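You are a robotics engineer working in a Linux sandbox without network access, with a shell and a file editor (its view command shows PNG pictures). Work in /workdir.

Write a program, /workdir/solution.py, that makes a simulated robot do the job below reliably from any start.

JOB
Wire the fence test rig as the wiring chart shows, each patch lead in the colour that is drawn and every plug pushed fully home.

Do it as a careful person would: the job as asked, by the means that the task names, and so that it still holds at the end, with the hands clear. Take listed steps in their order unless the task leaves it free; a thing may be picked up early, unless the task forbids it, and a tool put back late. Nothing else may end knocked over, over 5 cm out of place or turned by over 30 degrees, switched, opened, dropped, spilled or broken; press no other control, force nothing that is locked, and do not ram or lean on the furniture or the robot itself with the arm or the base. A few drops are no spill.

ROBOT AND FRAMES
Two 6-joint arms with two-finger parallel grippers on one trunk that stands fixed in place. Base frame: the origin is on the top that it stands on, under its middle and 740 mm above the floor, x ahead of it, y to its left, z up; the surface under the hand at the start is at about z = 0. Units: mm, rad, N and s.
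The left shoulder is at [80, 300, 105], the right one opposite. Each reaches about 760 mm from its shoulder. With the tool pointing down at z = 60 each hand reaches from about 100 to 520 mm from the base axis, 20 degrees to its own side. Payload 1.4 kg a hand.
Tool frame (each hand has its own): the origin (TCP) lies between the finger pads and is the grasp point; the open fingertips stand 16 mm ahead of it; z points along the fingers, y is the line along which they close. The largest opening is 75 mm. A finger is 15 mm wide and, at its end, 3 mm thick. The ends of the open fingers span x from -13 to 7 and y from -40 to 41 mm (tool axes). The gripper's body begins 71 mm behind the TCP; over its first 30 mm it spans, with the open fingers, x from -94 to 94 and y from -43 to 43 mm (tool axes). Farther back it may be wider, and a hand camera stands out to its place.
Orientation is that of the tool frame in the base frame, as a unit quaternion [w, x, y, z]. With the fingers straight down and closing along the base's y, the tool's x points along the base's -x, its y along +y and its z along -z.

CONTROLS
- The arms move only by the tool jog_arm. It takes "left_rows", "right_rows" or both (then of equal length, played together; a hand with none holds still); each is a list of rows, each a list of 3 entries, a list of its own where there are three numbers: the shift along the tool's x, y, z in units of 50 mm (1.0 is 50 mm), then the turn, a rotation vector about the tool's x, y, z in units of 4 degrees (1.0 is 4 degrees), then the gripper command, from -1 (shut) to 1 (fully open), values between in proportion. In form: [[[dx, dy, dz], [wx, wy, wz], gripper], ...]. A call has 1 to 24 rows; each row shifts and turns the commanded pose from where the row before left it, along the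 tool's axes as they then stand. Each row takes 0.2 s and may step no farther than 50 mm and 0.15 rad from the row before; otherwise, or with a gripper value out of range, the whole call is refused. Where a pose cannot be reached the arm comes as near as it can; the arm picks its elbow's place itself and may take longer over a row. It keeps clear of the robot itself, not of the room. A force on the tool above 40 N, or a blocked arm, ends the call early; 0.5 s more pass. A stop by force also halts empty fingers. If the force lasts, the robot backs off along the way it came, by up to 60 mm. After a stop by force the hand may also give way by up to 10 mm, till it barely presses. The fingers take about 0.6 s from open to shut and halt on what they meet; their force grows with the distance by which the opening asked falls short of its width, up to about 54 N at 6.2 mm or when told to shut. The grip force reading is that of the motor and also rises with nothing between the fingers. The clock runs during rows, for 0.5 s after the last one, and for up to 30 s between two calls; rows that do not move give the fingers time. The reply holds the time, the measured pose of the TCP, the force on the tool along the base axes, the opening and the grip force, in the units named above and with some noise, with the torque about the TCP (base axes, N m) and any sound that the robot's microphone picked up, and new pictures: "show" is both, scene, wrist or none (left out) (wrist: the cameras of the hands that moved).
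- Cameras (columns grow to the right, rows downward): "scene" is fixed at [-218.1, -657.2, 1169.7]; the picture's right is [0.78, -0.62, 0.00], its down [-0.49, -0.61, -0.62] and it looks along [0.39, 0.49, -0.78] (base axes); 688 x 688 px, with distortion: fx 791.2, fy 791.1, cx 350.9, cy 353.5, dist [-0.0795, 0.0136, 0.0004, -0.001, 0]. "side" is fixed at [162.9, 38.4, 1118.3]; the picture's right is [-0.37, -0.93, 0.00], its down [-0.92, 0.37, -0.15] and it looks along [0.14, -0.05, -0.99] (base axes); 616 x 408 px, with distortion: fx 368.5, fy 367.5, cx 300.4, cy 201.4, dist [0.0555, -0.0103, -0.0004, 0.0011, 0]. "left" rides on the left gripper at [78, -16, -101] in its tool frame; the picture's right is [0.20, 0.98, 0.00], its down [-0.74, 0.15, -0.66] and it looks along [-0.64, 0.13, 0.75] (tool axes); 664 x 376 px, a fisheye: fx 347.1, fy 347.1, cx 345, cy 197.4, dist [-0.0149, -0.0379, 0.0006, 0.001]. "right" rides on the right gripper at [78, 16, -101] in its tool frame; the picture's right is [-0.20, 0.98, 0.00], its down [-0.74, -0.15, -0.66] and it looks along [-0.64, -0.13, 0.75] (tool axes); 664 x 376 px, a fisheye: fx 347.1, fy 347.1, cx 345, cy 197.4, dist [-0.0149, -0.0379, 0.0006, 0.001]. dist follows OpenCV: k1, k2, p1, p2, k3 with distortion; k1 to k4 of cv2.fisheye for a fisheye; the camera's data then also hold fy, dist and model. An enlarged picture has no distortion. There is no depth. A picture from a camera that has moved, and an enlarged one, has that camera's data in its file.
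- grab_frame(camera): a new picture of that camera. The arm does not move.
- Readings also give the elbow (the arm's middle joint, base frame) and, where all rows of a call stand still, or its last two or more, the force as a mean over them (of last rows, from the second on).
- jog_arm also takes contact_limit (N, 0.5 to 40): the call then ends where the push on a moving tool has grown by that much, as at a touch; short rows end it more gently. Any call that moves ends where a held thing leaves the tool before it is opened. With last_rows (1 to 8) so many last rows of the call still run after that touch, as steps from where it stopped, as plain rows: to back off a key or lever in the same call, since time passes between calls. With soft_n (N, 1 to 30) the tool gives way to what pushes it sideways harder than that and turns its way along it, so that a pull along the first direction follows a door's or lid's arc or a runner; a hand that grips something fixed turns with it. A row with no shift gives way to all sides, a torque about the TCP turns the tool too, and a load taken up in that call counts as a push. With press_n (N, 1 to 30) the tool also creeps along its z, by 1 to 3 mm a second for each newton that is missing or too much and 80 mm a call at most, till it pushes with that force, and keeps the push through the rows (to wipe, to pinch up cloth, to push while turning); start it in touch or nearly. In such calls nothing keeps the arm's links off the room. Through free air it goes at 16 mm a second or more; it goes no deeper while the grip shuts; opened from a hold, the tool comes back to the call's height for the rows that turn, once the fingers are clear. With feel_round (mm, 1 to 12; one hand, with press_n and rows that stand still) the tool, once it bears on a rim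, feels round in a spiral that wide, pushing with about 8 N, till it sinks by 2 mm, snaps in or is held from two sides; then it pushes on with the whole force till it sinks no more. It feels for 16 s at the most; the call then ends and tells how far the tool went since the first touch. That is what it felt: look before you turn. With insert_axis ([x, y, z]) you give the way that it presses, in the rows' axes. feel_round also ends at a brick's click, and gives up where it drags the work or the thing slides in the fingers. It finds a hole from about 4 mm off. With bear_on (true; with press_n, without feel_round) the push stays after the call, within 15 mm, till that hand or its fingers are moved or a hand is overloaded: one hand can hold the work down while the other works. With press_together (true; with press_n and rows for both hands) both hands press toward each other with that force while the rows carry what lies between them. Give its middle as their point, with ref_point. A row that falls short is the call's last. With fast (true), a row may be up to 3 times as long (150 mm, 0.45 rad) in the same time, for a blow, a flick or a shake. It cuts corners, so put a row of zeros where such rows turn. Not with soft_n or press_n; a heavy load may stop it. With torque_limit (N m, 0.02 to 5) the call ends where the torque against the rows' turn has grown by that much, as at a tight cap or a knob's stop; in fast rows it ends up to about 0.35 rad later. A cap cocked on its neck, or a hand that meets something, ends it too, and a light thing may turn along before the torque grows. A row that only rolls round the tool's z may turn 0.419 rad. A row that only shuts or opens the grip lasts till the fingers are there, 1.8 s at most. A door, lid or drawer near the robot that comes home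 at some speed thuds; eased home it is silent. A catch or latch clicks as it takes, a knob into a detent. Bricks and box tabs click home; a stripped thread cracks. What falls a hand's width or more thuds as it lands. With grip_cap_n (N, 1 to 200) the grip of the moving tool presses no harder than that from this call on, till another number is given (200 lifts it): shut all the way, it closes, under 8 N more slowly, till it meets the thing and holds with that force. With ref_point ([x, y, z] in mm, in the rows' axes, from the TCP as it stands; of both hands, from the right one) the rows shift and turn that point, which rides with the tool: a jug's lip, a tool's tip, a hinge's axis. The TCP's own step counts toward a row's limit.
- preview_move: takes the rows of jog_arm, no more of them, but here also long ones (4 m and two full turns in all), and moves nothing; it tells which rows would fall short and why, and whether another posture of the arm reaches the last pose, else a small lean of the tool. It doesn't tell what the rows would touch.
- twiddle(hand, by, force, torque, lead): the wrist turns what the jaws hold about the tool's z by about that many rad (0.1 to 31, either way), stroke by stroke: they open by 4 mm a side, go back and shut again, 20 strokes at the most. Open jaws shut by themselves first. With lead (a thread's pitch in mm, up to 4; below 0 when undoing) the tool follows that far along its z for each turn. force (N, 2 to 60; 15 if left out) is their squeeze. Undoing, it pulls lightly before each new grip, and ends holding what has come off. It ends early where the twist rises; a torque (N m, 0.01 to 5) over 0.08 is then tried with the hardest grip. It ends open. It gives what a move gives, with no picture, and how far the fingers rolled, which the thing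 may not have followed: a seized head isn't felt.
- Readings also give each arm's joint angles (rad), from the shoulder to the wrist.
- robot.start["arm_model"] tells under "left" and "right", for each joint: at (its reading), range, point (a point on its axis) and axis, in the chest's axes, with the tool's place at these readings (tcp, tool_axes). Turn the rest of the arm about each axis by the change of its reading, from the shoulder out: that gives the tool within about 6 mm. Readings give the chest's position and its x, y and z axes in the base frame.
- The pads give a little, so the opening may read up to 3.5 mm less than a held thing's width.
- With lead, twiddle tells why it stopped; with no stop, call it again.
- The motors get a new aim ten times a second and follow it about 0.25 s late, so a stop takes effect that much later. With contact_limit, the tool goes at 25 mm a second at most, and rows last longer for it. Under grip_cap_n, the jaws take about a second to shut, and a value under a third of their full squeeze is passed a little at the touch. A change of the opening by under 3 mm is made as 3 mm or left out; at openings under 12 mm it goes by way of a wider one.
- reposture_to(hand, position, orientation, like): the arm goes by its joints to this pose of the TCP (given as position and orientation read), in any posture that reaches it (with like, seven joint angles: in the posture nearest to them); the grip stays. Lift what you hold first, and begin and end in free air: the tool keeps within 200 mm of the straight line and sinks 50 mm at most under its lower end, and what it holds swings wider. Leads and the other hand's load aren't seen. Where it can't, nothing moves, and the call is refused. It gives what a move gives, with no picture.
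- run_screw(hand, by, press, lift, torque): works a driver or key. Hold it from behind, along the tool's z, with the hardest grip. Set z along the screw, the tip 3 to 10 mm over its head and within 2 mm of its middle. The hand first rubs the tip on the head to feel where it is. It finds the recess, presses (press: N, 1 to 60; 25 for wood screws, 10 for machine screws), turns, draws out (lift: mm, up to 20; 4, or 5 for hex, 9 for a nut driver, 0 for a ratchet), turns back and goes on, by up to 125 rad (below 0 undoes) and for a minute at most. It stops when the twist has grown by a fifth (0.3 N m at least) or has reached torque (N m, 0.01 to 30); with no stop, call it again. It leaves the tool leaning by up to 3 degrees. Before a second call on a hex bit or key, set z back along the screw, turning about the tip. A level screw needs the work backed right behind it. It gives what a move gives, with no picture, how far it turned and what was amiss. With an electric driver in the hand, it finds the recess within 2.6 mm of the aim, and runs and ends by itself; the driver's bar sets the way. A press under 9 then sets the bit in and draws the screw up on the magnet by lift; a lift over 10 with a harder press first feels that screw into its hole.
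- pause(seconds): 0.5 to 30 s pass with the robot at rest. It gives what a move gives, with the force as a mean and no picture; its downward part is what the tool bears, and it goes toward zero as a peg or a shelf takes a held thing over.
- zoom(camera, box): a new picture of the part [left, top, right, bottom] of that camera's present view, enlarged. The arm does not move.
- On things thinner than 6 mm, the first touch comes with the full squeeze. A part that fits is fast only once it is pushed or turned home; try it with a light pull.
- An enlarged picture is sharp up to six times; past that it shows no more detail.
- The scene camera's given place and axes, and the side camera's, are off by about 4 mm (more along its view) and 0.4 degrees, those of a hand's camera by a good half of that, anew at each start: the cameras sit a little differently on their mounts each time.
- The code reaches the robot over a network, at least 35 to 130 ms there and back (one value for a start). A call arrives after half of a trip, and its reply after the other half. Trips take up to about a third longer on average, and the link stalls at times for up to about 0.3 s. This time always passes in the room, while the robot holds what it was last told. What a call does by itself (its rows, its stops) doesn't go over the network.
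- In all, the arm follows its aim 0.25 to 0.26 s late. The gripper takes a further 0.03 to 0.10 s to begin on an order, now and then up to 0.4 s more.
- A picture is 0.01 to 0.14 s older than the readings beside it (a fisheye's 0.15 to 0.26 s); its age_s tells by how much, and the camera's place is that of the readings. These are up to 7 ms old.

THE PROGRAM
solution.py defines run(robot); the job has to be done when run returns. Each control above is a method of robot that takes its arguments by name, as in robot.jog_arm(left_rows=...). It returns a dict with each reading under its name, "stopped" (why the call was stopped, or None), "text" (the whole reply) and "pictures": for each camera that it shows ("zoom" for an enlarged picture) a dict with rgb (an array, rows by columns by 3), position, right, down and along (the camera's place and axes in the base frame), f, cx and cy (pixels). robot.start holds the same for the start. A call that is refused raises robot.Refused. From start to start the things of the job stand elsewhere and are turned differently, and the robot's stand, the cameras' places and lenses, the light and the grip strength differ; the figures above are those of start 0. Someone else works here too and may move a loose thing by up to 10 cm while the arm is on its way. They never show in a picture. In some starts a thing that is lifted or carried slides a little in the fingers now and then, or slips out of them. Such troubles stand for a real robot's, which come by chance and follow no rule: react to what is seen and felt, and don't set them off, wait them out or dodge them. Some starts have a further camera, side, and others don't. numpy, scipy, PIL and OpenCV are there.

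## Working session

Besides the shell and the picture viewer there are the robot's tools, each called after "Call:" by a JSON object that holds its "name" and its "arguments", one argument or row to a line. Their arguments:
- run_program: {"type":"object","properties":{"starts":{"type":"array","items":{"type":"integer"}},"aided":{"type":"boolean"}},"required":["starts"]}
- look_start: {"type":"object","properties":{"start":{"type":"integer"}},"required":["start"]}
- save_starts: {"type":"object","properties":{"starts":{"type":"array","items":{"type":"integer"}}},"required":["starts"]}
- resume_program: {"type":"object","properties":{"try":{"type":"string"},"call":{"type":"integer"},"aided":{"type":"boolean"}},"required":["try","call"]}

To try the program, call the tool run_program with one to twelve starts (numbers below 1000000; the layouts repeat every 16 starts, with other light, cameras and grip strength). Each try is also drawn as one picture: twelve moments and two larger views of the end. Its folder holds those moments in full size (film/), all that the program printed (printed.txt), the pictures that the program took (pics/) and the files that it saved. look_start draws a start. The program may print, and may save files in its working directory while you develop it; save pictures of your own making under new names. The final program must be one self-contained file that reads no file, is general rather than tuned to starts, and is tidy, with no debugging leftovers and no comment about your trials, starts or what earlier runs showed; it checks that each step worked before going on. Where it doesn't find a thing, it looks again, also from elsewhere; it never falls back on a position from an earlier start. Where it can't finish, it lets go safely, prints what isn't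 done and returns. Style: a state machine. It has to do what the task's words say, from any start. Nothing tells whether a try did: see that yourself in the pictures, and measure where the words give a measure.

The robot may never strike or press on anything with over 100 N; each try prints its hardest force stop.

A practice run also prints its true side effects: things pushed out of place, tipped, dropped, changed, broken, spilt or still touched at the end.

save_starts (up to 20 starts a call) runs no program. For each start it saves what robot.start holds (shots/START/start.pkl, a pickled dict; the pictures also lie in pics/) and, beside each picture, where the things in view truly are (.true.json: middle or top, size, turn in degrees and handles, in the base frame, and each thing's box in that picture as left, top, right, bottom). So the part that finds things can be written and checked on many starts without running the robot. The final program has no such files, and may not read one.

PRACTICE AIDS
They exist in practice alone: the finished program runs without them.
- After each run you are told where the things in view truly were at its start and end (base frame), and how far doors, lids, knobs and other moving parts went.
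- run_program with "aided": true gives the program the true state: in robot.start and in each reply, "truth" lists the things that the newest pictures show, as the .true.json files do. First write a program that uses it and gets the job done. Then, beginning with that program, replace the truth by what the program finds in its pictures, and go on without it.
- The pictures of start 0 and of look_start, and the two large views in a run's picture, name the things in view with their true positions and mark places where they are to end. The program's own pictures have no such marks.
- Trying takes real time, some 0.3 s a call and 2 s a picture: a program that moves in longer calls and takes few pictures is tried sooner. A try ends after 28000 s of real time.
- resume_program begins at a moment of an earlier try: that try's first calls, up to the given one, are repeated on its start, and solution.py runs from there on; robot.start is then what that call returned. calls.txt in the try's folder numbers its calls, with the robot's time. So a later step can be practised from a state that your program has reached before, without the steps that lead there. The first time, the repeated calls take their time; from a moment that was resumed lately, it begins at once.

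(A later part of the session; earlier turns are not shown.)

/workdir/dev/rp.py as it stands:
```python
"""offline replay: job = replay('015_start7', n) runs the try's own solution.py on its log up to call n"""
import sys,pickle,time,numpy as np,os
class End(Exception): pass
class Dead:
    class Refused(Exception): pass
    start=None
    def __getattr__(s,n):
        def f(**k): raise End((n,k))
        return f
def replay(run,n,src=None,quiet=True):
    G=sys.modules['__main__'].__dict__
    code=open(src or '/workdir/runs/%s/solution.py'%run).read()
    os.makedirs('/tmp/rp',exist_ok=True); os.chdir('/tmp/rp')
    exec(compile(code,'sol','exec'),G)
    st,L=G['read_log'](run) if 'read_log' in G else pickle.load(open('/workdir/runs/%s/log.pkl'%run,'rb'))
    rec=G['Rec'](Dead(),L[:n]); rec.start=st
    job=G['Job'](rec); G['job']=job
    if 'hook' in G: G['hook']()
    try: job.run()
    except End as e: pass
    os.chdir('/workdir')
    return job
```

```bash
cd /workdir; cat src/m4_fit.py src/m5_arms.py
```

```text
# ---------------------------------------------------------------- a plug seen from close by

def plug_edges(eye, relief=True):
    """Points on the edges that show from an eye point (plug frame): places, directions and weights."""
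    def ring(along, radius, count):
        angles = (np.arange(count) + 0.5) * 2 * math.pi / count
        return np.stack([np.full(count, along), radius * np.cos(angles), radius * np.sin(angles)], 1)

    corners = ring(0., PLUG_RADIUS, 8)
    lit = unit(corners + np.roll(corners, 1, 0)) @ eye > REST_HEIGHT  # facet k lies before corner k
    lines = []
    for end in (-BODY_HALF, BODY_HALF):
        rim, end_lit = ring(end, PLUG_RADIUS - 0.1, 8), eye[0] / end > 1
        lines += [(rim[k - 1], rim[k], 4, 1.) for k in range(8) if lit[k] or end_lit]
    lines += [(corners[k] - [BODY_HALF, 0, 0], corners[k] + [BODY_HALF, 0, 0], 6, 1. if lit[k] != lit[k - 7] else 0.6)
              for k in range(8) if lit[k] or lit[k - 7]]
    if relief and eye[0] < -BODY_HALF:
        foot = ring(-BODY_HALF, 4.1, 12)
        lines += [(foot[k - 1], foot[k], 1, 0.8) for k in range(12) if foot[k] @ eye > -1.5 * np.linalg.norm(eye[1:])]
    places = [a + (b - a) * (k + 0.5) / count for a, b, count, _ in lines for k in range(count)]
    directions = [unit(b - a) for a, b, count, _ in lines for _ in range(count)]
    return np.array(places), np.array(directions), np.array([w for _, _, count, w in lines for _ in range(count)])


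def picture_edges(view, scale):
    """Sharp edges' pixels and unit normals, leaving soft shadows out; scale is the picture's pixels per mm."""
    smooth = np.log(blur(view.rgb, max(1., 0.12 * scale)) + 25.)
    dx, dy = cv2.Sobel(smooth, cv2.CV_32F, 1, 0), cv2.Sobel(smooth, cv2.CV_32F, 0, 1)
    strength = np.hypot(dx, dy)
    channel = strength.argmax(-1)[..., None]
    dx, dy = np.take_along_axis(dx, channel, -1)[..., 0], np.take_along_axis(dy, channel, -1)[..., 0]
    gain = 100. / max(np.median(strength.max(-1)), 0.004)
    dx16, dy16 = [np.clip(d * gain, -2e4, 2e4).astype(np.int16) for d in (dx, dy)]
    rows, columns = np.nonzero(cv2.Canny(dx16, dy16, 170, 330, L2gradient=True))
    slopes = np.stack([dx, dy], -1)
    slopes, broad = slopes[rows, columns], blur(slopes, 0.5 * scale)[rows, columns]
    sharp = (slopes ** 2).sum(1) > 1.8 * (slopes * broad).sum(1)
    return np.stack([columns, rows], 1)[sharp].astype(float), unit(slopes[sharp])


def fit_plug(view, guess, spread, tries=120):
    """Fits the plug's shape to an enlarged picture.

    `spread` is the doubt about the guess, in its own axes: three shifts, then three turns.
    The result's score is the share of its edges that the picture bears out; those seen end on prove nothing.
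    """
    scale = view.focal[0] / np.linalg.norm(guess.position - view.origin)
    places, directions, weights = plug_edges((view.origin - guess.position) @ guess.axes)
    pixels = view.pixels(guess.position + places @ guess.axes.T)
    shown = sample(view.hidden_by_hand(0.).astype(np.float32), pixels, 1.) < 0.5
    edges, normals = picture_edges(view, scale)
    if shown.sum() < 25 or len(edges) < 50:
        return Plug(guess.colour, guess.position, guess.axes, 0.)
    places, directions, weights = places[shown], directions[shown], weights[shown] / weights[shown].sum()

    def keys(at, normal):
        x, y = normal[..., 0], normal[..., 1]
        return np.concatenate([at / scale, 1.6 * np.stack([x * x - y * y, 2 * x * y], -1)], -1)

    tree, spread = cKDTree(keys(edges, normals)), np.asarray(spread, float)
    to_camera, offset = view.axes.T @ guess.axes, (guess.position - view.origin) @ view.axes
    poses = np.random.default_rng(0).normal(size=(tries, 6)) * spread * np.linspace(0., 1.3, tries)[:, None]
    for reach in (2.5, 2., 1.5, 1.2, 0.9, 0.7, 0.5, 0.4, 0.3, 0.25, 0.25, 0.25):
        turns = Rotation.from_rotvec(poses[:, 3:]).as_matrix().transpose(0, 2, 1)
        arms = places @ turns
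        local = (arms + poses[:, None, :3]) @ to_camera.T + offset
        flat = local[..., :2] / local[..., 2:]
        along = directions @ turns @ to_camera.T
        run = along[..., :2] - flat * along[..., 2:]
        normal, length = unit(run)[..., ::-1] * [1., -1.], np.minimum(np.linalg.norm(run, axis=-1) / 0.2, 1.)
        at = flat * view.focal + view.centre
        distance, nearest = tree.query(keys(at, normal), distance_upper_bound=2 * reach + 0.8)
        residual = ((at - edges[np.minimum(nearest, len(edges) - 1)]) * normal).sum(-1) / scale
        support = np.where(np.isfinite(distance), np.exp(-0.5 * (residual / reach) ** 2), 0.) * weights * length
        slope = np.concatenate([normal, -(normal * flat).sum(-1, keepdims=True)], -1) @ to_camera
        slope = slope * view.focal[0] / scale / local[..., 2:]
        jac = np.concatenate([slope, np.cross(arms, slope)], -1)
        weighted = (jac * support[..., None]).transpose(0, 2, 1) * 30. / reach ** 2
        merit = support.sum(1) - 0.008 * ((poses / spread) ** 2).sum(1)
        poses = poses - np.linalg.solve(weighted @ jac + np.diag(spread ** -2.),
                                        weighted @ residual[..., None] + (poses / spread ** 2)[..., None])[..., 0]
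    best = merit.argmax()
    return Plug(guess.colour, guess.position + guess.axes @ poses[best, :3], guess.axes @ turn(poses[best, 3:]),
                float(support[best].sum()))


def fit_held(view, guess):
    """Fits a plug in the fingers, where it may have slid or tipped."""
    fits = [fit_plug(view, guess, (3., 1., 3., 0.2, 0.12, 0.025))]
    for angle in np.arange(-0.75, 0.76, 0.25) if fits[0].score < 0.78 else []:
        tipped = Plug(guess.colour, guess.position, turn(view.tool[:, 1] * angle) @ guess.axes)
        rough = fit_plug(view, tipped, (9., 1.5, 5., 0.2, 0.12, 0.04), 200)
        fits.append(fit_plug(view, rough, (2., 1., 2., 0.2, 0.06, 0.02), 24))
    return max(fits, key=lambda plug: plug.score)


def search_plug(view, guess, cell=0.7, reach=24):
    """Fits a plug that may lie well off the guess: turned, reversed or tipped up on a cable.

    The shape is first tried in many poses, each at all shifts in the picture of up to `reach` cells of `cell` mm.
    """
    scale = view.focal[0] / np.linalg.norm(guess.position - view.origin)
    (edges, normals), step, border = picture_edges(view, scale), scale * cell, 2 * reach + 1
    colour = cv2.resize(own_colour(view, guess.colour), None, fx=1 / step, fy=1 / step, interpolation=cv2.INTER_AREA)
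    maps, angles = [], np.arctan2(normals[:, 1], normals[:, 0])
    for k in range(12):  # nearness to the edges of each direction
        blank = np.ones(colour.shape, np.uint8)
        columns, rows = np.minimum(edges[np.abs(wrap(2 * angles - k * math.pi / 6)) < 0.55] // step,
                                   np.array(colour.shape[::-1]) - 1).astype(int).T
        blank[rows, columns] = 0
        maps.append(np.exp(-0.5 * (cv2.distanceTransform(blank, cv2.DIST_L2, 3) * cell / 0.9) ** 2))
    maps = np.pad(maps + [colour], ((0, 0), (border, border), (border, border)))
    windows = np.lib.stride_tricks.sliding_window_view(maps, (border, border), (1, 2))
    core, trials = box_corners((-11, -6, 0, 6, 11), (-4, 4), (-4, 4)), []
    shifts = box_corners(*[np.arange(-reach, reach + 1) * cell] * 2)[:, ::-1] @ view.axes[:, :2].T
    for yaw, pitch, roll, size in itertools.product(np.arange(-0.84, 0.85, 0.14), np.arange(-0.7, 0.71, 0.14),
                                                    (0., 0.39), (0.86, 0.93, 1., 1.07, 1.14)):
        axes = turn(UP * (guess.heading + yaw)) @ turn([0., pitch, 0.]) @ turn([roll, 0., 0.])
        position = view.origin + (guess.position - view.origin) * size
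        places, directions, weights = plug_edges((view.origin - position) @ axes, False)
        at = view.pixels(position + np.vstack([places, core]) @ axes.T)
        way = view.pixels(position + (places + directions) @ axes.T) - at[:len(places)]
        layers = np.r_[np.round(np.arctan2(way[:, 0], -way[:, 1]) * 12 / math.pi) % 12, [12] * len(core)]
        cells = np.nan_to_num(at) // step + reach + 1
        columns, rows = np.clip(cells, 0, np.array(windows.shape[2:0:-1]) - 1).astype(int).T
        length = np.minimum(np.nan_to_num(np.linalg.norm(way, axis=1)) / scale / 0.2, 1.)
        weights = np.r_[weights * length / weights.sum(), [0.5 / len(core)] * len(core)]
        merits = weights @ windows[np.nan_to_num(layers).astype(int), rows, columns].reshape(len(weights), -1)
        middles = position + shifts * size
        merits -= unlikeliness(guess, middles, axes)
        trials.append((merits.max(), Plug(guess.colour, middles[merits.argmax()], axes)))
    fits = [fit_plug(view, facing(view, plug), (3., 1., 1., 0.2, 0.06, 0.06), 24)
            for _, plug in sorted(trials, key=lambda trial: -trial[0])[:10]]
    return max(fits, key=lambda plug: plug.score - unlikeliness(guess, plug.position, plug.axes))


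def unlikeliness(guess, middle, axes):
    """What speaks against a lying plug's pose: its way from the guess, and an end that floats or is sunk."""
    lowest = middle[..., 2] - BODY_HALF * abs(axes[2, 0]) - REST_HEIGHT
    return (0.05 * (((middle - guess.position)[..., :2] / 14.) ** 2).sum(-1)
            + 0.05 * (np.minimum(lowest + 2., 0.) / 3.) ** 2 + 0.05 * (np.maximum(lowest, 0.) / 12.) ** 2)


def own_colour(view, colour):
    """How much each pixel of a close view has that colour of lead, from 0 to 1."""
    share = likeness(view.rgb / np.percentile(view.rgb.min(-1), 80))[colour]
    return np.where(view.hidden_by_hand(0.), 0., share).astype(np.float32)


def other_colours(view, colour):
    return np.max([own_colour(view, other) for other in COLOURS if other != colour], 0)


def facing(view, plug):
    """The plug, reversed if the end that is nearer to the camera shows otherwise: bare pin or coloured cable."""
    near = np.sign((view.origin - plug.position) @ plug.axes[:, 0])
    stub = box_corners(near * np.arange(17., 23., 0.5), (-0.8, 0., 0.8), (0.,))
    pixels = view.pixels(plug.position + stub @ plug.axes.T)
    own = sample(own_colour(view, plug.colour), pixels, 0.5).mean()
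    uncovered = 1 - sample(other_colours(view, plug.colour), pixels).mean()
    cable = own + 0.15 * (near < 0) > 0.65 * (uncovered + 0.15)
    return plug if cable == (near < 0) else Plug(plug.colour, plug.position, plug.axes * [-1, -1, 1], plug.score)


def crossed(view, plug):
    """Whether a cable of another colour lies over the plug's back."""
    pixels = view.pixels(plug.position + box_corners(np.arange(-12, 13, 1), (-2, 0, 2), (0,)) @ plug.axes.T + 6 * UP)
    return (sample(other_colours(view, plug.colour), pixels) > 0.6).mean() > 0.15


def shows_colour(view, plug):
    """Whether the picture has the plug's colour where its body is."""
    rgb = sample(view.rgb, view.pixels(plug.position + box_corners(np.arange(-10, 11, 2), (-3, 0, 3), (0, 3))))
    tints = {colour: np.median(tint) for colour, tint in colour_maps(rgb).items()}
    if max(tints.values()) > 0.3:
        return max(tints, key=tints.get) == plug.colour
    return plug.colour == 'black' and np.median(rgb) < 0.8 * np.percentile(view.rgb.min(-1), 85)


def socket_shift(view, rig, names, plug):
    """How far these sockets' rims show from where they are expected, behind a held plug."""
    corners = view.pixels(plug.position + box_corners((-BODY_HALF, BODY_HALF), (-7, 7), (-7, 7)) @ plug.axes.T)
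    hidden = view.hidden_by_hand(0.).astype(np.uint8)
    cv2.fillConvexPoly(hidden, cv2.convexHull(np.nan_to_num(corners).astype(np.int32)), 1)
    shift = np.zeros(2)
    for reach, tolerance in ((3.5, 0.5), (1., 0.25)):
        rims = [rim_points(view, rig, name, shift, reach, hidden) for name in names]
        spokes, offsets = map(np.concatenate, zip(*rims))
        if len(offsets) < 14:
            return 0 * UP
        change, inliers = fit_rim(spokes, offsets, tolerance)
        shift = shift + change[:2]
    firm = np.linalg.eigvalsh(spokes[inliers].T @ spokes[inliers])[0] > 1.5
    return rig.axes @ np.r_[0., shift] if firm and inliers.sum() >= 14 else 0 * UP


def protrusion(view, rig, name, plug):
    """How far a plug, seen from above, stands proud of the upper arc of its socket's white outline."""
    angles, steps = np.linspace(0., math.pi, 25), np.arange(-6., 6., 0.2)
    middles = box_corners(steps, steps) + [-SOCKETS[name][0], SOCKET_HEIGHT]
    spokes, white = np.stack([np.cos(angles), np.sin(angles)], 1), np.log(blur(view.rgb.min(-1), 1.) + 20.)
    inner, outer = [sample(white, face_pixels(view, rig, middles[:, None] + spokes * (DISC_RADIUS + way)))
                    for way in (-0.35, 0.35)]
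    height = middles[np.tanh((outer - inner) / 0.3).sum(1).argmax(), 1]
    eye, front = rig.to_rig(view.origin), rig.to_rig(plug.at(BODY_HALF))
    return -(eye + (front - eye) * (height - eye[2]) / (front[2] - eye[2]))[0]


# ---------------------------------------------------------------- moving the arms

WIDE_OPEN = 75.


class Blocked(Exception):
    """A move was stopped."""


class NoWay(Blocked):
    """There is no clear way for a move."""


class Arm:
    """One arm, steered by its joints so that sag, friction and a wanted push can be allowed for."""
    FRICTION = np.array([4., 11., 7., 10., 8., 6.]) / 1000  # how far each joint trails its aim
    STIFFNESS = np.array([80., 80., 80., 11.5, 11.5, 11.5]) * 1000  # N mm / rad
    SWING = np.array([5., 5., -6., 8., 7., 8.]) / 1000

    def __init__(self, cell, hand):
        self.cell, self.hand, self.chain = cell, hand, cell.calibration.chains[hand]
        self.side = 1 if hand == 'left' else -1
        self.aim, self.friction, self.lean = self.joints, self.FRICTION.copy(), np.zeros(6)
        self.opening, self.held, self.parked = WIDE_OPEN, None, False

    @property
    def joints(self):
        return read_joints(self.cell.reply, self.hand, self.chain)

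    @property
    def pose(self):
        return self.cell.calibration.tool_pose(self.hand, self.joints)

    @property
    def width(self):
        return self.cell.reply[self.hand + '_gripper_width']

    def joints_for(self, position, rot):
        return self.cell.calibration.joints_for(self.hand, position, rot, self.joints)[0]

    def play(self, steps):
        """Plays rows of (shift, turn). Returns whether they ran to their end."""
        grip, self.parked = 2 * self.opening / WIDE_OPEN - 1, False
        rows = [[(shift / 50).tolist(), (np.degrees(spin) / 4).tolist(), grip] for shift, spin in steps]
        for first in range(0, len(rows), 24):
            reply = self.cell.note(self.cell.robot.jog_arm(**{self.hand + '_rows': rows[first:first + 24]}))
            if reply['stopped'] or 'out of reach' in reply['text'] and np.any(steps):
                self.aim = self.joints
                return False
        return True

    def send(self, commands):
        """Aims the joints at these angles, one set a row."""
        steps = []
        for command in commands:
            (position, rot), (start, now) = self.chain.pose(command), self.chain.pose(self.aim)
            spin = turn_vector(now.T @ rot)
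            count = math.ceil(max(np.linalg.norm(position - start) / 49., np.linalg.norm(spin) / 0.147, 0.5))
            steps += [((position - start) / count @ now @ turn(spin * k / count), spin / count) for k in range(count)]
            self.aim = command
        return self.play(steps)

    def push_offset(self, q, force):
        """What to add to the joints' aim for the held plug's pin to push that hard into the rig."""
        jac = self.chain.jacobian(q, self.held.at(PIN_END))[:3]
        return jac.T @ (self.cell.calibration.rig.axes[:, 0] - 0.08 * UP) * force / self.STIFFNESS

    def glide(self, path, forces=None):
        """Runs through joint positions, one a row, leading each joint by its friction."""
        last, commands = self.joints, []
        for k, q in enumerate(path):
            self.lean, last = np.clip(self.lean + (q - last) / 0.0003, -1, 1), q
            push = 0. if forces is None else self.push_offset(q, forces[k])
            commands.append(q + self.friction * self.lean + push)
        for _ in range(3):  # where the robot will not take a pose on the way, it goes on from a little farther
            if self.send(commands):
                return
            nearest = int(np.linalg.norm(np.array(commands) - self.aim, axis=1).argmin())
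            commands = commands[nearest + 3:]
            if self.cell.reply['stopped'] or not commands:
                break
        raise Blocked('the %s arm was stopped' % self.hand)

    def slide(self, position, rot, rows, rest=1):
        """A short move to a pose of the tool."""
        start, goal = self.joints, self.joints_for(position, rot)
        self.glide([start + (goal - start) * min(1., (k + 1) / rows) for k in range(rows + rest)])

    def settle(self, position, rot):
        """Comes to a pose from both sides, which tells the sag and the friction there."""
        goal, misses = self.joints_for(position, rot), []
        for swing in (self.SWING, -self.SWING):
            self.glide([goal + swing * share for share in (0.6, 1., 0.6, 0.25, 0., 0.)])
            misses.append(self.joints - goal)
        self.aim = self.aim + (misses[0] + misses[1]) / 2
        self.friction = np.clip(self.friction + 0.7 * (misses[0] - misses[1]) / 2 * np.sign(self.SWING),
                                0.4 * self.FRICTION, 1.8 * self.FRICTION)

    def grip(self, opening):
        """Moves the fingers alone. False if that was stopped."""
        self.opening = opening
        return self.play([(0 * UP, 0 * UP)] * 2)


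class Cell:
    """The robot with what is known of its surroundings: clear poses, clear ways and pictures."""
    DETOURS = [(74., 0.), (74., 90.), (110., 120.), (140., 170.), (170., 220.)]  # least height, distance from the rig

    def __init__(self, robot):
        self.robot, self.reply, self.heard, self.pops = robot, robot.start, '', 0
        self.calibration, self.filled = Calibration(robot.start), []
        self.arms = {hand: Arm(self, hand) for hand in HANDS}
        self.clouds, self.rests = {}, {}
        for hand, arm in self.arms.items():
            spot = arm.chain.points[0] * [1, 1, 0] + 215 * level(0.75 * arm.side) + 135 * UP
            self.rests[hand] = arm.chain.solve(spot, tool_axes(0.75 * arm.side, 0.1), arm.chain.home)[0]

    def note(self, reply):
        sound = str(reply.get('heard') or '')
        self.reply, self.heard, self.pops = reply, self.heard + sound, self.pops + ('pop' in sound)
        return reply

    def clearance(self, hand, q, opening, held=None):
        """The hand's least distance from the rig, the robot and (the fingers aside) the bench."""
        if round(opening) not in self.clouds:
            self.clouds[round(opening)] = hand_cloud(round(opening))
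        cloud, (tcp, tool) = self.clouds[round(opening)], self.calibration.tool_pose(hand, q)
        if held is not None:
            cloud = np.vstack([cloud, held.at(PIN_END), held.at(BODY_HALF)])
        points, other = tcp + cloud @ tool.T, HANDS[1 - HANDS.index(hand)]
        gaps, own = [points[cloud[:, 2] < -40, 2].min()], arm_capsules(self.calibration, hand, q)
        fixed = POLE + arm_capsules(self.calibration, other, self.rests[other])
        for a, b, radius in fixed + own[:2]:
            if segment_gap(tcp, tcp, a, b) < 230 + radius:
                gaps.append(segment_gap(points, points, a, b).min() - radius)
        gaps += [np.linalg.norm(np.maximum(np.abs(points - chain.points[0] * [1, 1, 0]) - FOOT, 0.), axis=1).min()
                 for chain in self.calibration.chains.values()]
        gaps += [segment_gap(a, b, *POLE[1][:2]) - radius - POLE[1][2] for a, b, radius in own[2:4]]
        if self.calibration.rig is not None:
            local, blocks = self.calibration.rig.to_rig(points), obstacles(self.filled)
            blocks = blocks[((blocks[:, 0] < local.max(0) + 60) & (blocks[:, 1] > local.min(0) - 60)).all(1)]
            gaps += [np.linalg.norm(np.maximum(np.maximum(low - local, local - high), 0), axis=1).min()
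                     for low, high in blocks]
        return min(gaps)

    def reach(self, hand, position, rot, opening, clear):
        """Joint readings for a pose that is within reach and that clear; or None."""
        chain = self.calibration.chains[hand]
        guess, offset = chain.home.copy(), position - 120 * rot[:, 2] - chain.points[0]
        guess[0] = math.atan2(offset[1], offset[0]) * chain.axes[0, 2]
        q, margin = self.calibration.joints_for(hand, position, rot, guess)
        return q if margin > 0.06 and self.clearance(hand, q, opening) >= clear else None

    def follow(self, hand, q, position, rot, clear):
        """Joint readings a small step on from q, for the next pose of a hand that holds a plug; or None."""
        after, margin = self.calibration.joints_for(hand, position, rot, q)
        smooth = margin > 0.05 and np.abs(after - q).max() < 0.4
        return after if smooth and self.clearance(hand, after, 14.) >= clear else None

    def _near(self, hand, position, like):
        """Joints that bring the tool to a position, or near it, turned as it is at `like`."""
        limits = self.calibration.chains[hand].limits
        q, margin = self.calibration.joints_for(hand, position, self.calibration.tool_pose(hand, like)[1], like)
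        return np.clip(like if margin == -1. else q, limits[:, 0] + 0.04, limits[:, 1] - 0.04)

    def _leg(self, hand, start, goal, pace, bow):
        """Joint positions along a line, eased in and out; it bows from straight (0) to round the shoulder (1)."""
        (a, first), (b, second) = self.calibration.tool_pose(hand, start), self.calibration.tool_pose(hand, goal)
        turning = max(np.linalg.norm(turn_vector(first.T @ second)), np.abs(goal - start).max())
        count = math.ceil(1.4 * max(np.linalg.norm(b - a) / pace, turning / 0.14) - 0.05)
        path = []
        for k in range(1, count):
            share = k / count - 0.4 * math.sin(2 * math.pi * k / count) / (2 * math.pi)
            like, straight = start + (goal - start) * share, a + (b - a) * share
            bulge = (self.calibration.tool_pose(hand, like)[0] - straight) * [bow, bow, 0.]
            path.append(self._near(hand, straight + bulge, like))
        return path + [goal] * (count > 0)

    def _way(self, arm, goal, height, distance, bow):
        """A path that rises to a height and keeps a distance from the rig before it crosses over."""
        rig, vias = self.calibration.rig, []
        for q in (arm.joints, goal):
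            raised = np.maximum(self.calibration.tool_pose(arm.hand, q)[0], [-1e4, -1e4, height])
            back = 0 * UP if rig is None else rig.axes[:, 0] * max(0., rig.to_rig(raised)[0] + distance)
            vias.append([q, self._near(arm.hand, raised, q), self._near(arm.hand, raised - back, q)])
        stops, pace = vias[0] + vias[1][::-1], 45. if arm.held is None else 32.
        return [q for a, b in zip(stops, stops[1:]) for q in self._leg(arm.hand, a, b, pace, bow)] + [goal] * 2

    def travel(self, arm, goal, opening=None):
        """Takes an arm to joint readings by a clear way, after the other one has made room."""
        other = self.arms[HANDS[1 - HANDS.index(arm.hand)]]
        if not other.parked:
            self.park(other)
        self._go(arm, goal, arm.opening if opening is None else opening)

    def park(self, arm):
        self._go(arm, self.rests[arm.hand], arm.opening)
        arm.parked = True

    def _go(self, arm, goal, opening):
        span = max(opening, arm.width)

        def rate(q):
            return self.calibration.tool_pose(arm.hand, q)[0], self.clearance(arm.hand, q, span, arm.held)

        ends, ways = [rate(arm.joints), rate(goal)], []
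        for (height, distance), bow in itertools.product(self.DETOURS, (0., 0.8)):
            path = self._way(arm, goal, height, distance, bow)
            checks = [rate(q) for q in path + [(a + b) / 2 for a, b in zip(path, path[1:])]]
            spare = min(clear - min([14.] + [room + 0.2 * np.linalg.norm(place - end) for end, room in ends])
                        for place, clear in checks)
            ways.append((spare - 0.3 * len(ways), min(clear for _, clear in checks), path))
            if spare > -2.:
                break
        _, least, path = max(ways, key=lambda way: way[0])
        if least < min([0.] + [room for _, room in ends]) - 1.:
            raise NoWay('no clear way for the %s arm' % arm.hand)
        arm.opening = opening
        arm.glide(path)
        if np.abs(arm.joints - goal).max() > 0.014:
            arm.aim = arm.aim + arm.joints - goal

    def imagine(self, hand, q, opening):
        """The view that a hand's camera would have at these joint readings; its pixels are not to be used."""
        return self.calibration.place(View(self.robot.start['pictures'][hand], hand, {**self.rests, hand: q}, opening))

    def look(self, arm, points=None):
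        """A picture from the arm's camera, enlarged to these points if any."""
        if points is None:
            picture = self.robot.grab_frame(camera=arm.hand)['pictures'][arm.hand]
        else:
            whole = self.imagine(arm.hand, arm.joints, arm.width)
            size = whole.size
            pixels = np.clip(np.where(np.isnan(whole.pixels(points)), size / 2, whole.pixels(points)), 0, size)
            half = np.clip(np.ptp(pixels, axis=0).max() / 2, 56., size[1] / 2)
            middle = np.clip((pixels.min(0) + pixels.max(0)) / 2, half, size - half)
            box = np.r_[middle - half, middle + half].tolist()
            picture = self.robot.zoom(camera=arm.hand, box=box)['pictures']['zoom']
        postures = {hand: each.joints for hand, each in self.arms.items()}
        return self.calibration.place(View(picture, arm.hand, postures, arm.width))
```

```bash
cd /workdir; ls runs 2>/dev/null | tail -12; ls; cat dev/n.sh dev/mk.sh dev/ed.py; cat dev/dbg.py 2>/dev/null | head -150
```

```text
024_start50
024_start54
024_start56
025_start30
026_start47
026_start48
026_start49
026_start51
026_start52
026_start53
026_start55
026_start57
__pycache__
dev
pics
runs
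shots
solution.py
src
src_v17
src_v19
src_v20
src_v22
src_v23
src_v24
src_v26
start0
v
#!/bin/bash
# brief notes
grep -h "MOVE\|PRINT\|STOP\|real \|press ->\|seek -> AIM\|aim -> [ALR]\|inspect -> C\|release -> P" /workdir/runs/$1/notes.txt | grep -v "press -> RELEASE" | sed 's/choose -> INSPECT //; s/cpu=[0-9.]* calls=[0-9]* //; s/; the commanded pose is now the measured one//' | grep -v "out of reach\|survey: the" | cut -c1-150
#!/bin/bash
# usage: mk.sh [python statements appended]
cd /workdir; cat src/m*.py dev/dbg.py > solution.py; for a in "$@"; do echo "$a" >> solution.py; done; python -m py_compile solution.py && wc -l solution.py
def sub(path, old, new, count=1):
    p='/workdir/src/'+path if '/' not in path else path
    s=open(p).read()
    assert s.count(old)>=1, ('missing', path, old[:70])
    assert count==0 or s.count(old)==count, ('ambiguous', path, old[:70], s.count(old))
    open(p,'w').write(s.replace(old,new))
def between(path, a, b, new):
    p='/workdir/src/'+path if '/' not in path else path
    s=open(p).read(); assert s.count(a)==1, ('start', a, s.count(a)); i=s.index(a); j=s.index(b,i+len(a)) if b else len(s)
    open(p,'w').write(s[:i]+new+s[j:])


# ======== development harness (not part of the final program)
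import pickle, time, traceback, os
np.set_printoptions(precision=1, suppress=True, linewidth=200)
class Stream:
    n = 0; f = None
    def __len__(s): return s.n
    def append(s, x):
        s.n += 1
        if s.f: pickle.dump(x, s.f); s.f.flush()
class Notes(list):
    f = None
    def append(s, x):
        list.append(s, x)
        if s.f: s.f.write(x + '\n'); s.f.flush()
LOG, NOTES = Stream(), Notes()
def read_log(run):
    path = '/workdir/runs/%s/log' % run
    if os.path.exists(path + '.pkl'): return pickle.load(open(path + '.pkl', 'rb'))
    out, f = [], open(path + '.stream', 'rb')
    try:
        while True: out.append(pickle.load(f))
    except (EOFError, pickle.UnpicklingError): return out[0], out[1:]
STOP_AFTER = 99
def say(*a):
    NOTES.append('[%d] ' % len(LOG) + ' '.join(str(x) for x in a))
_print = print
def print(*a):
    say('PRINT', *a); _print('[%d]' % len(LOG), *a)
def pack(rep):
    return dict(rep, pictures={k: dict(p, rgb=cv2.imencode('.png', np.asarray(p['rgb'], np.uint8), [cv2.IMWRITE_PNG_COMPRESSION, 1])[1].tobytes()) for k, p in (rep.get('pictures') or {}).items()})
def unpack(rep):
    return dict(rep, pictures={k: dict(p, rgb=cv2.imdecode(np.frombuffer(p['rgb'], np.uint8), 1) if isinstance(p['rgb'], bytes) else p['rgb']) for k, p in (rep.get('pictures') or {}).items()})
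class Rec:
    def __init__(s, robot, replay=()):
        s.r = robot; s.Refused = robot.Refused; s.replay = list(replay); s.start = robot.start
    def __getattr__(s, name):
        def call(**kw):
            rep = unpack(s.replay.pop(0)[2]) if s.replay else getattr(s.r, name)(**kw)
            LOG.append((name, kw, pack(rep)))
            if rep.get('stopped') or 'out of reach' in rep['text']: say('STOP', rep.get('stopped'), [k + str(v) for k, v in rep.items() if 'reach' in k])
            if rep.get('heard'): say('heard', rep['heard'])
            return rep
        return call
def top_image(job):
    b = job.bench; im = np.clip(b.rgb[..., ::-1] * 150, 0, 255).astype(np.uint8).copy(); im[b.quality == 0] = (70, 30, 70)
    P = lambda p: tuple(int(round(x)) for x in Bench.cell(np.asarray(p)[:2]))
    for n in SOCKETS: cv2.circle(im, P(job.rig.socket(n)), 5, (255, 255, 255), -1 if n in job.cell.filled else 1)
    for l in job.leads:
        for p in (l.path if l.path is not None else [])[::2]: cv2.circle(im, P(p), 1, (255, 255, 255), -1)
        for k in l.loose: cv2.putText(im, 'LR'[k], P(l.ends[k].at(34)), 0, 0.4, (255, 255, 255), 1)
    for c in COLOURS:
        for p in b.plugs(c): cv2.arrowedLine(im, P(p.position), P(p.at(28)), (255, 255, 0), 1)
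    m = job.move
    if m: cv2.arrowedLine(im, P(m.plug.position), P(job.rig.socket(m.socket) if m.spot is None else m.spot.position), (0, 255, 255), 1, tipLength=0.05)
    if m and m.landing: cv2.polylines(im, [np.array([P(p) for p in m.landing.path])], False, (0, 255, 255), 1)
    cv2.putText(im, 'move %d call %d' % (job.moves, len(LOG)), (5, 20), 0, 0.6, (255, 255, 255), 1)
    return im
def draw_fit(v, p):
    im = np.clip(v.rgb[..., ::-1], 0, 255).astype(np.uint8).copy()
    pl, _, _ = plug_edges((v.origin - p.position) @ p.axes)
    for x in v.pixels(p.position + pl @ p.axes.T):
        if np.isfinite(x).all(): cv2.circle(im, (int(x[0] * 16), int(x[1] * 16)), 28, (255, 255, 0), -1, cv2.LINE_AA, 4)
    im = im[::-1, ::-1].copy(); cv2.putText(im, '%d %s %.2f' % (len(LOG), CUR[0], p.score), (5, 30), 0, 1.0, (0, 255, 255), 2)
    return im
CUR = ['']
def wrapf(owner, name, after):
    f = owner[name] if isinstance(owner, dict) else getattr(owner, name)
    def g(*a, **k):
        r = f(*a, **k); after(r, *a, **k); return r
    if isinstance(owner, dict): owner[name] = g
    else: setattr(owner, name, g)
def _fit(p, v, g, *a, **k):
    if len(a) > 1 and a[1] in (24, 200): return
    say('  fit %.2f' % p.score, p.colour, p.position, 'moved', (p.position - g.position) @ g.axes, np.degrees(turn_vector(g.axes.T @ p.axes)), 'in hand', (p.position - v.tcp) @ v.tool @ tool_axes(0, PLUGGING_TILT).T)
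    cv2.imwrite('fit_%04d.jpg' % len(LOG), draw_fit(v, p))
wrapf(globals(), 'fit_plug', _fit)
wrapf(globals(), 'fit_held', lambda p, v, g: _fit(p, v, g) if p.score < 0.78 or np.linalg.norm(p.position - g.position) > 5 else None)
wrapf(globals(), 'search_plug', lambda p, v, g: (say('  WIDE'), _fit(p, v, g)))
wrapf(globals(), 'crossed', lambda r, *a: r and say('PRINT crossed'))
wrapf(globals(), 'socket_shift', lambda r, *a: say('  ring', r))
wrapf(Arm, 'settle', lambda r, s, p, rot: say('  settle err', s.pose[0] - p, 'fric', s.friction * 1000))
wrapf(Arm, 'slide', lambda r, s, p, rot, *a: say('  slide err', s.pose[0] - p, np.degrees(turn_vector(s.pose[1] @ rot.T)), 'tipz %.1f' % (s.pose[0] + s.pose[1] @ FINGERTIP)[2]))
wrapf(Arm, 'grip', lambda r, s, o: say('  grip', o, s.width, s.cell.reply[s.hand + '_grip_force']))
wrapf(Job, 'push', lambda r, s, *a: say('  push', a[0], s.tip(), s.cell.reply.get(s.arm.hand + '_mean force')))
def _state(name):
    f = getattr(Job, name)
    def g(s):
        CUR[0] = name; t0 = time.process_time(); n0 = len(LOG)
        if name == 'survey' and s.moves >= STOP_AFTER: f(s); s.move = None; cv2.imwrite('top_end.jpg', top_image(s)); return State.FINISH
        r = f(s); extra = ''
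        if name == 'choose':
            m = s.move if r in (State.INSPECT, State.TUG) else None; s.move, keep = m, s.move
            cv2.imwrite('top_%04d.jpg' % len(LOG), top_image(s)); s.move = keep
            if m: extra = 'MOVE %d: %s %s end %d u=%.0f hd=%.0f -> %s %s' % (s.moves, m.grip.hand, m.lead.colour, m.end, s.rig.along(m.plug.position), np.degrees(m.plug.heading), m.socket, '' if m.spot is None else '%s u=%.0f d=%.0f hd=%.0f tilt %.1f %s' % ('RELAY' if m.flight else 'TUG' if m.piece else 'shift', s.rig.along(m.spot.position), -s.rig.to_rig(m.spot.position)[0], np.degrees(m.spot.heading), m.grip.tilt, m.grip.backward))
        if name in ('calibrate', 'finish') and s.calibration.rig:
            for h in HANDS:
                a = s.calibration.values[s.calibration._part(h)]; say('  ', h, np.degrees(a[:6]), np.degrees(a[6:9]), a[9:12], np.degrees(a[12:15]), a[15:])
            extra = str(s.calibration.values[-3:] * [1, 1, 57.3]) + ' tips %d posts %d sightings %s' % (len(s.calibration.fingertips), len(s.posts), [len(x[0]) for x in s.calibration.sightings.values()])
        if name in ('aim', 'seek') and s.arm.held is not None and s.hole is not None: extra = 'tip %s' % s.tip()
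        say(name, '->', r.name, 't=%.0f cpu=%.1f calls=%d' % (s.cell.reply['time'], time.process_time() - t0, len(LOG) - n0), extra)
        return r
    setattr(Job, name, g)
for _s in State:
    if _s is not State.DONE: _state(_s.name.lower())
REPLAY = RESUME = None
def resumed(rec, robot, name, state, unfill=()):
    d = pickle.load(open('/workdir/dev/state_%s.pkl' % name, 'rb')); rec.start = d['start']; job = Job(rec); cal = job.calibration
    job.cell.reply = robot.start; cal.values[:] = cal.prior[:] = d['values']; cal.SPREAD = cal.SPREAD * 0.01; cal.rig = Rig(*cal.values[-3:])
    job.cell.filled += [n for n in d['filled'] if n not in unfill]
    for h, a in job.cell.arms.items(): a.aim, a.friction, a.lean, a.opening, a.parked = (a.joints,) + d['arms'][h][1:]
    job.bench = Bench(cal, job.cell.filled); job.posts = list(job.survey_posts()); job.planner = Planner(job.cell, job.bench, np.max([p[3] for p in job.posts], 0))
    return job, State[state]
def run(robot):
    t0 = time.time(); replay = []; start = robot.start
    if REPLAY:
        old = read_log(REPLAY[0]); start = old[0]; replay = old[1][:REPLAY[1]]; del old
    rec = Rec(robot, replay); rec.start = start
    LOG.f, NOTES.f = open('log.stream', 'wb'), open('notes.txt', 'w'); pickle.dump(start, LOG.f)
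    try:
        job, state = resumed(rec, robot, *RESUME) if RESUME else (Job(rec), State.CALIBRATE)
        job.run(state)
    except Exception:
        print(traceback.format_exc()[-1500:])
    finally:
        import resource
        say('real %.0f s, cpu %.0f s, %d MB' % (time.time() - t0, time.process_time(), resource.getrusage(0).ru_maxrss / 1000))
        LOG.f.close(); NOTES.f.close()
```

```bash
cd /workdir; bash dev/n.sh 026_start55; cat dev/f1.py dev/collect.py dev/fin.py | head -80
```

```text
[64] t=140 MOVE 1: left red end 1 u=620 hd=-24 -> None RELAY u=-75 d=130 hd=-0 tilt 0.7 False
[68] inspect -> CHOOSE t=155 
[68] t=155 MOVE 2: left red end 0 u=571 hd=-19 -> None RELAY u=-125 d=130 hd=-0 tilt 0.7 False
[93] t=229 MOVE 3: left yellow end 0 u=464 hd=17 -> None RELAY u=575 d=110 hd=-0 tilt 0.7 False
[116] t=298 MOVE 4: left black end 0 u=371 hd=-14 -> OUT - 
[140] t=357 MOVE 5: right black end 1 u=438 hd=-8 -> ENERGISER - 
[164] t=422 MOVE 6: right yellow end 0 u=574 hd=-8 -> ENERGISER FENCE 
[187] t=476 MOVE 7: right yellow end 1 u=642 hd=-20 -> METER FENCE 
[210] t=526 MOVE 8: right green end 0 u=676 hd=9 -> ENERGISER EARTH 
[233] t=574 MOVE 9: right green end 1 u=726 hd=-42 -> METER EARTH 
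[256] t=632 MOVE 10: right red end 1 u=323 hd=-7 -> ENERGISER + 
[281] t=686 MOVE 11: left red end 0 u=283 hd=58 -> OUT + 
[305] t=746 MOVE 12: left black end 0 u=163 hd=-17 -> None RELAY u=209 d=110 hd=-0 tilt 0.3 False
[325] t=796 MOVE 13: right black end 1 u=263 hd=7 -> None RELAY u=336 d=170 hd=51 tilt 0.7 False
[348] t=865 MOVE 14: left red end 1 u=59 hd=74 -> None RELAY u=-115 d=-130 hd=-0 tilt 0.3 False
[382] t=954 MOVE 15: left black end 0 u=57 hd=-1 -> SOLAR - 
[406] t=1006 MOVE 16: left black end 1 u=102 hd=-4 -> PV - 
[429] t=1053 MOVE 17: left red end 0 u=-127 hd=-1 -> None RELAY u=111 d=86 hd=-0 tilt 0.7 False
[451] t=1105 MOVE 18: left red end 1 u=189 hd=-29 -> PV + 
[474] t=1159 MOVE 19: left red end 1 u=-76 hd=5 -> None RELAY u=150 d=86 hd=-0 tilt 0.7 False
[510] t=1248 MOVE 20: left red end 1 u=149 hd=-8 -> None RELAY u=-95 d=130 hd=-0 tilt 0.7 False
[532] t=1311 MOVE 21: left red end 0 u=124 hd=-31 -> SOLAR + 
[545] STOP stopped in row 1 (left hand): the force on the tool passed its limit at 40 N (the readings are from after the stop) []
[547] PRINT Got no clean hold of a red plug
[551] t=1349 MOVE 22: left red end 0 u=120 hd=-37 -> SOLAR + 
[579] t=1410 MOVE 23: left red end 1 u=-91 hd=14 -> None RELAY u=150 d=86 hd=-0 tilt 0.7 False
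[600] t=1462 MOVE 24: left red end 0 u=68 hd=14 -> None RELAY u=100 d=86 hd=-0 tilt 0.7 False
[611] STOP stopped in row 16 (left hand): the force on the tool passed its limit at 40 N (the readings are from after the stop) []
[611] PRINT relay: the left arm was stopped
[611] PRINT Lost hold of a red plug
[635] t=1542 MOVE 25: left red end 1 u=146 hd=14 -> None RELAY u=150 d=86 hd=-0 tilt 0.7 False
[653] t=1588 MOVE 26: right black end 0 u=309 hd=59 -> None RELAY u=755 d=110 hd=-0 tilt 0.3 False
[675] t=1651 MOVE 27: left red end 1 u=149 hd=-22 -> None RELAY u=273 d=148 hd=23 tilt 0.7 False
[696] t=1710 MOVE 28: left red end 1 u=271 hd=18 -> BAT + 
[719] t=1756 MOVE 29: left red end 0 u=183 hd=47 -> BATTERY + 
[742] t=1807 MOVE 30: right black end 1 u=764 hd=37 -> None RELAY u=307 d=144 hd=-23 tilt 0.7 False
[770] t=1878 MOVE 31: left black end 0 u=252 hd=15 -> BATTERY - 
[795] t=1931 MOVE 32: left black end 1 u=313 hd=-53 -> BAT - 
[832] PRINT The rig is wired as the chart shows.
[832] real 3535 s, cpu 322 s, 374 MB
exec(open('/workdir/dev/t.py').read())
def mk(d):
    v=View.__new__(View); d=dict(d); r=d.pop('rgb'); v.__dict__.update(d); v.image=cv2.imdecode(np.frombuffer(r,np.uint8),1) if isinstance(r,bytes) else r; v.size=np.array(v.image.shape[1::-1]); return v
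def fits(run,state=None,ns=None):
    F,M=pickle.load(open('/workdir/dev/data_%s.pkl'%run,'rb')); seen=set()
    for f in F:
        if f['view'] is not None and (state is None or f['state']==state) and (ns is None or f['n'] in ns) and (f['n'] not in seen or f['state']=='check'):
            seen.add(f['n']); yield f,mk(f['view']),Plug(*f['guess']),Plug(*f['result'])
def dif(p,g): return np.r_[(p.position-g.position)@g.axes,np.degrees(turn_vector(g.axes.T@p.axes))].round(1)
def tile(v,p,t,s=380):
    im=draw_fit(v,p)[::-1,::-1]; im=cv2.resize(im,(s,s),interpolation=cv2.INTER_AREA); cv2.putText(im,'%s %.2f'%(t,p.score),(5,20),0,0.6,(0,255,255),2); return im
"""collect.py RUN : replays a try and stores the inspect views and the moves"""
import sys; sys.path.insert(0,'/workdir/dev')
exec(open('/workdir/dev/rp.py').read())
FITS,MOVES=[],[]
def P(p): return p if isinstance(p,str) else (p.colour,p.position.copy(),p.axes.copy(),p.score)
def hook():
    G=globals()
    def after(p,v,g,*a,**k):
        if len(a)>1 and a[1] in (24,200): return
        d=dict(v.__dict__); d.pop('image',0); d['rgb']=cv2.imencode('.png',v.rgb.astype(np.uint8))[1].tobytes()
        FITS.append(dict(n=len(LOG),state=CUR[0],view=d,wide=len(a)>1 and a[1]==24,guess=P(g),result=P(p),rig=job.calibration.values[-3:].copy(),filled=list(job.cell.filled)))
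    wrapf(G,'fit_plug',after)
    def chosen(r,s):
        if r in (State.INSPECT,State.TUG):
            m=s.move
            MOVES.append(dict(n=len(LOG),rig=s.calibration.values[-3:].copy(),filled=list(s.cell.filled),leads=[(l.colour,[P(e) for e in l.ends],l.path) for l in s.leads],lead=s.leads.index(m.lead),end=m.end,socket=m.socket,spot=m.spot and P(m.spot),landing=m.landing and [P(e) for e in m.landing.ends],grip=(m.grip.hand,m.grip.tilt,m.grip.backward),tug=m.piece is not None))
    wrapf(Job,'choose',chosen)
run=sys.argv[1]; name=run
t0=time.time(); job=replay(run,10**6)
pickle.dump((FITS,MOVES),open('/workdir/dev/data_%s.pkl'%name,'wb')); import resource; sys.stderr.write('%s %d %d %.0f s %d MB\n'%(name,len(FITS),len(MOVES),time.time()-t0,resource.getrusage(0).ru_maxrss/1000))
"""fin.py RUN... : last 8 zoom pictures of each try"""
import sys,glob,cv2,numpy as np
rows=[]
for run in sys.argv[1:]:
    fs=sorted(glob.glob('/workdir/runs/%s/pics/*zoom*.png'%run),key=lambda f:int(f.split('/')[-1].split('_')[0]))[-8:]
    ims=[cv2.resize(cv2.imread(f)[::-1,::-1],(230,230),interpolation=cv2.INTER_AREA) for f in fs]
    r=np.hstack(ims); cv2.putText(r,run,(3,222),0,0.5,(0,255,255),1); rows.append(r)
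cv2.imwrite('/workdir/v/b.jpg',np.vstack(rows),[cv2.IMWRITE_JPEG_QUALITY,90])
```

```bash
cd /workdir; export OMP_NUM_THREADS=1; python dev/fin.py 026_start47 026_start48 026_start51 026_start52 026_start53 026_start57; ls -la v/b.jpg
```

```text
-rw-r--r-- 1 agent agent 488498 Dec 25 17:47 v/b.jpg
```

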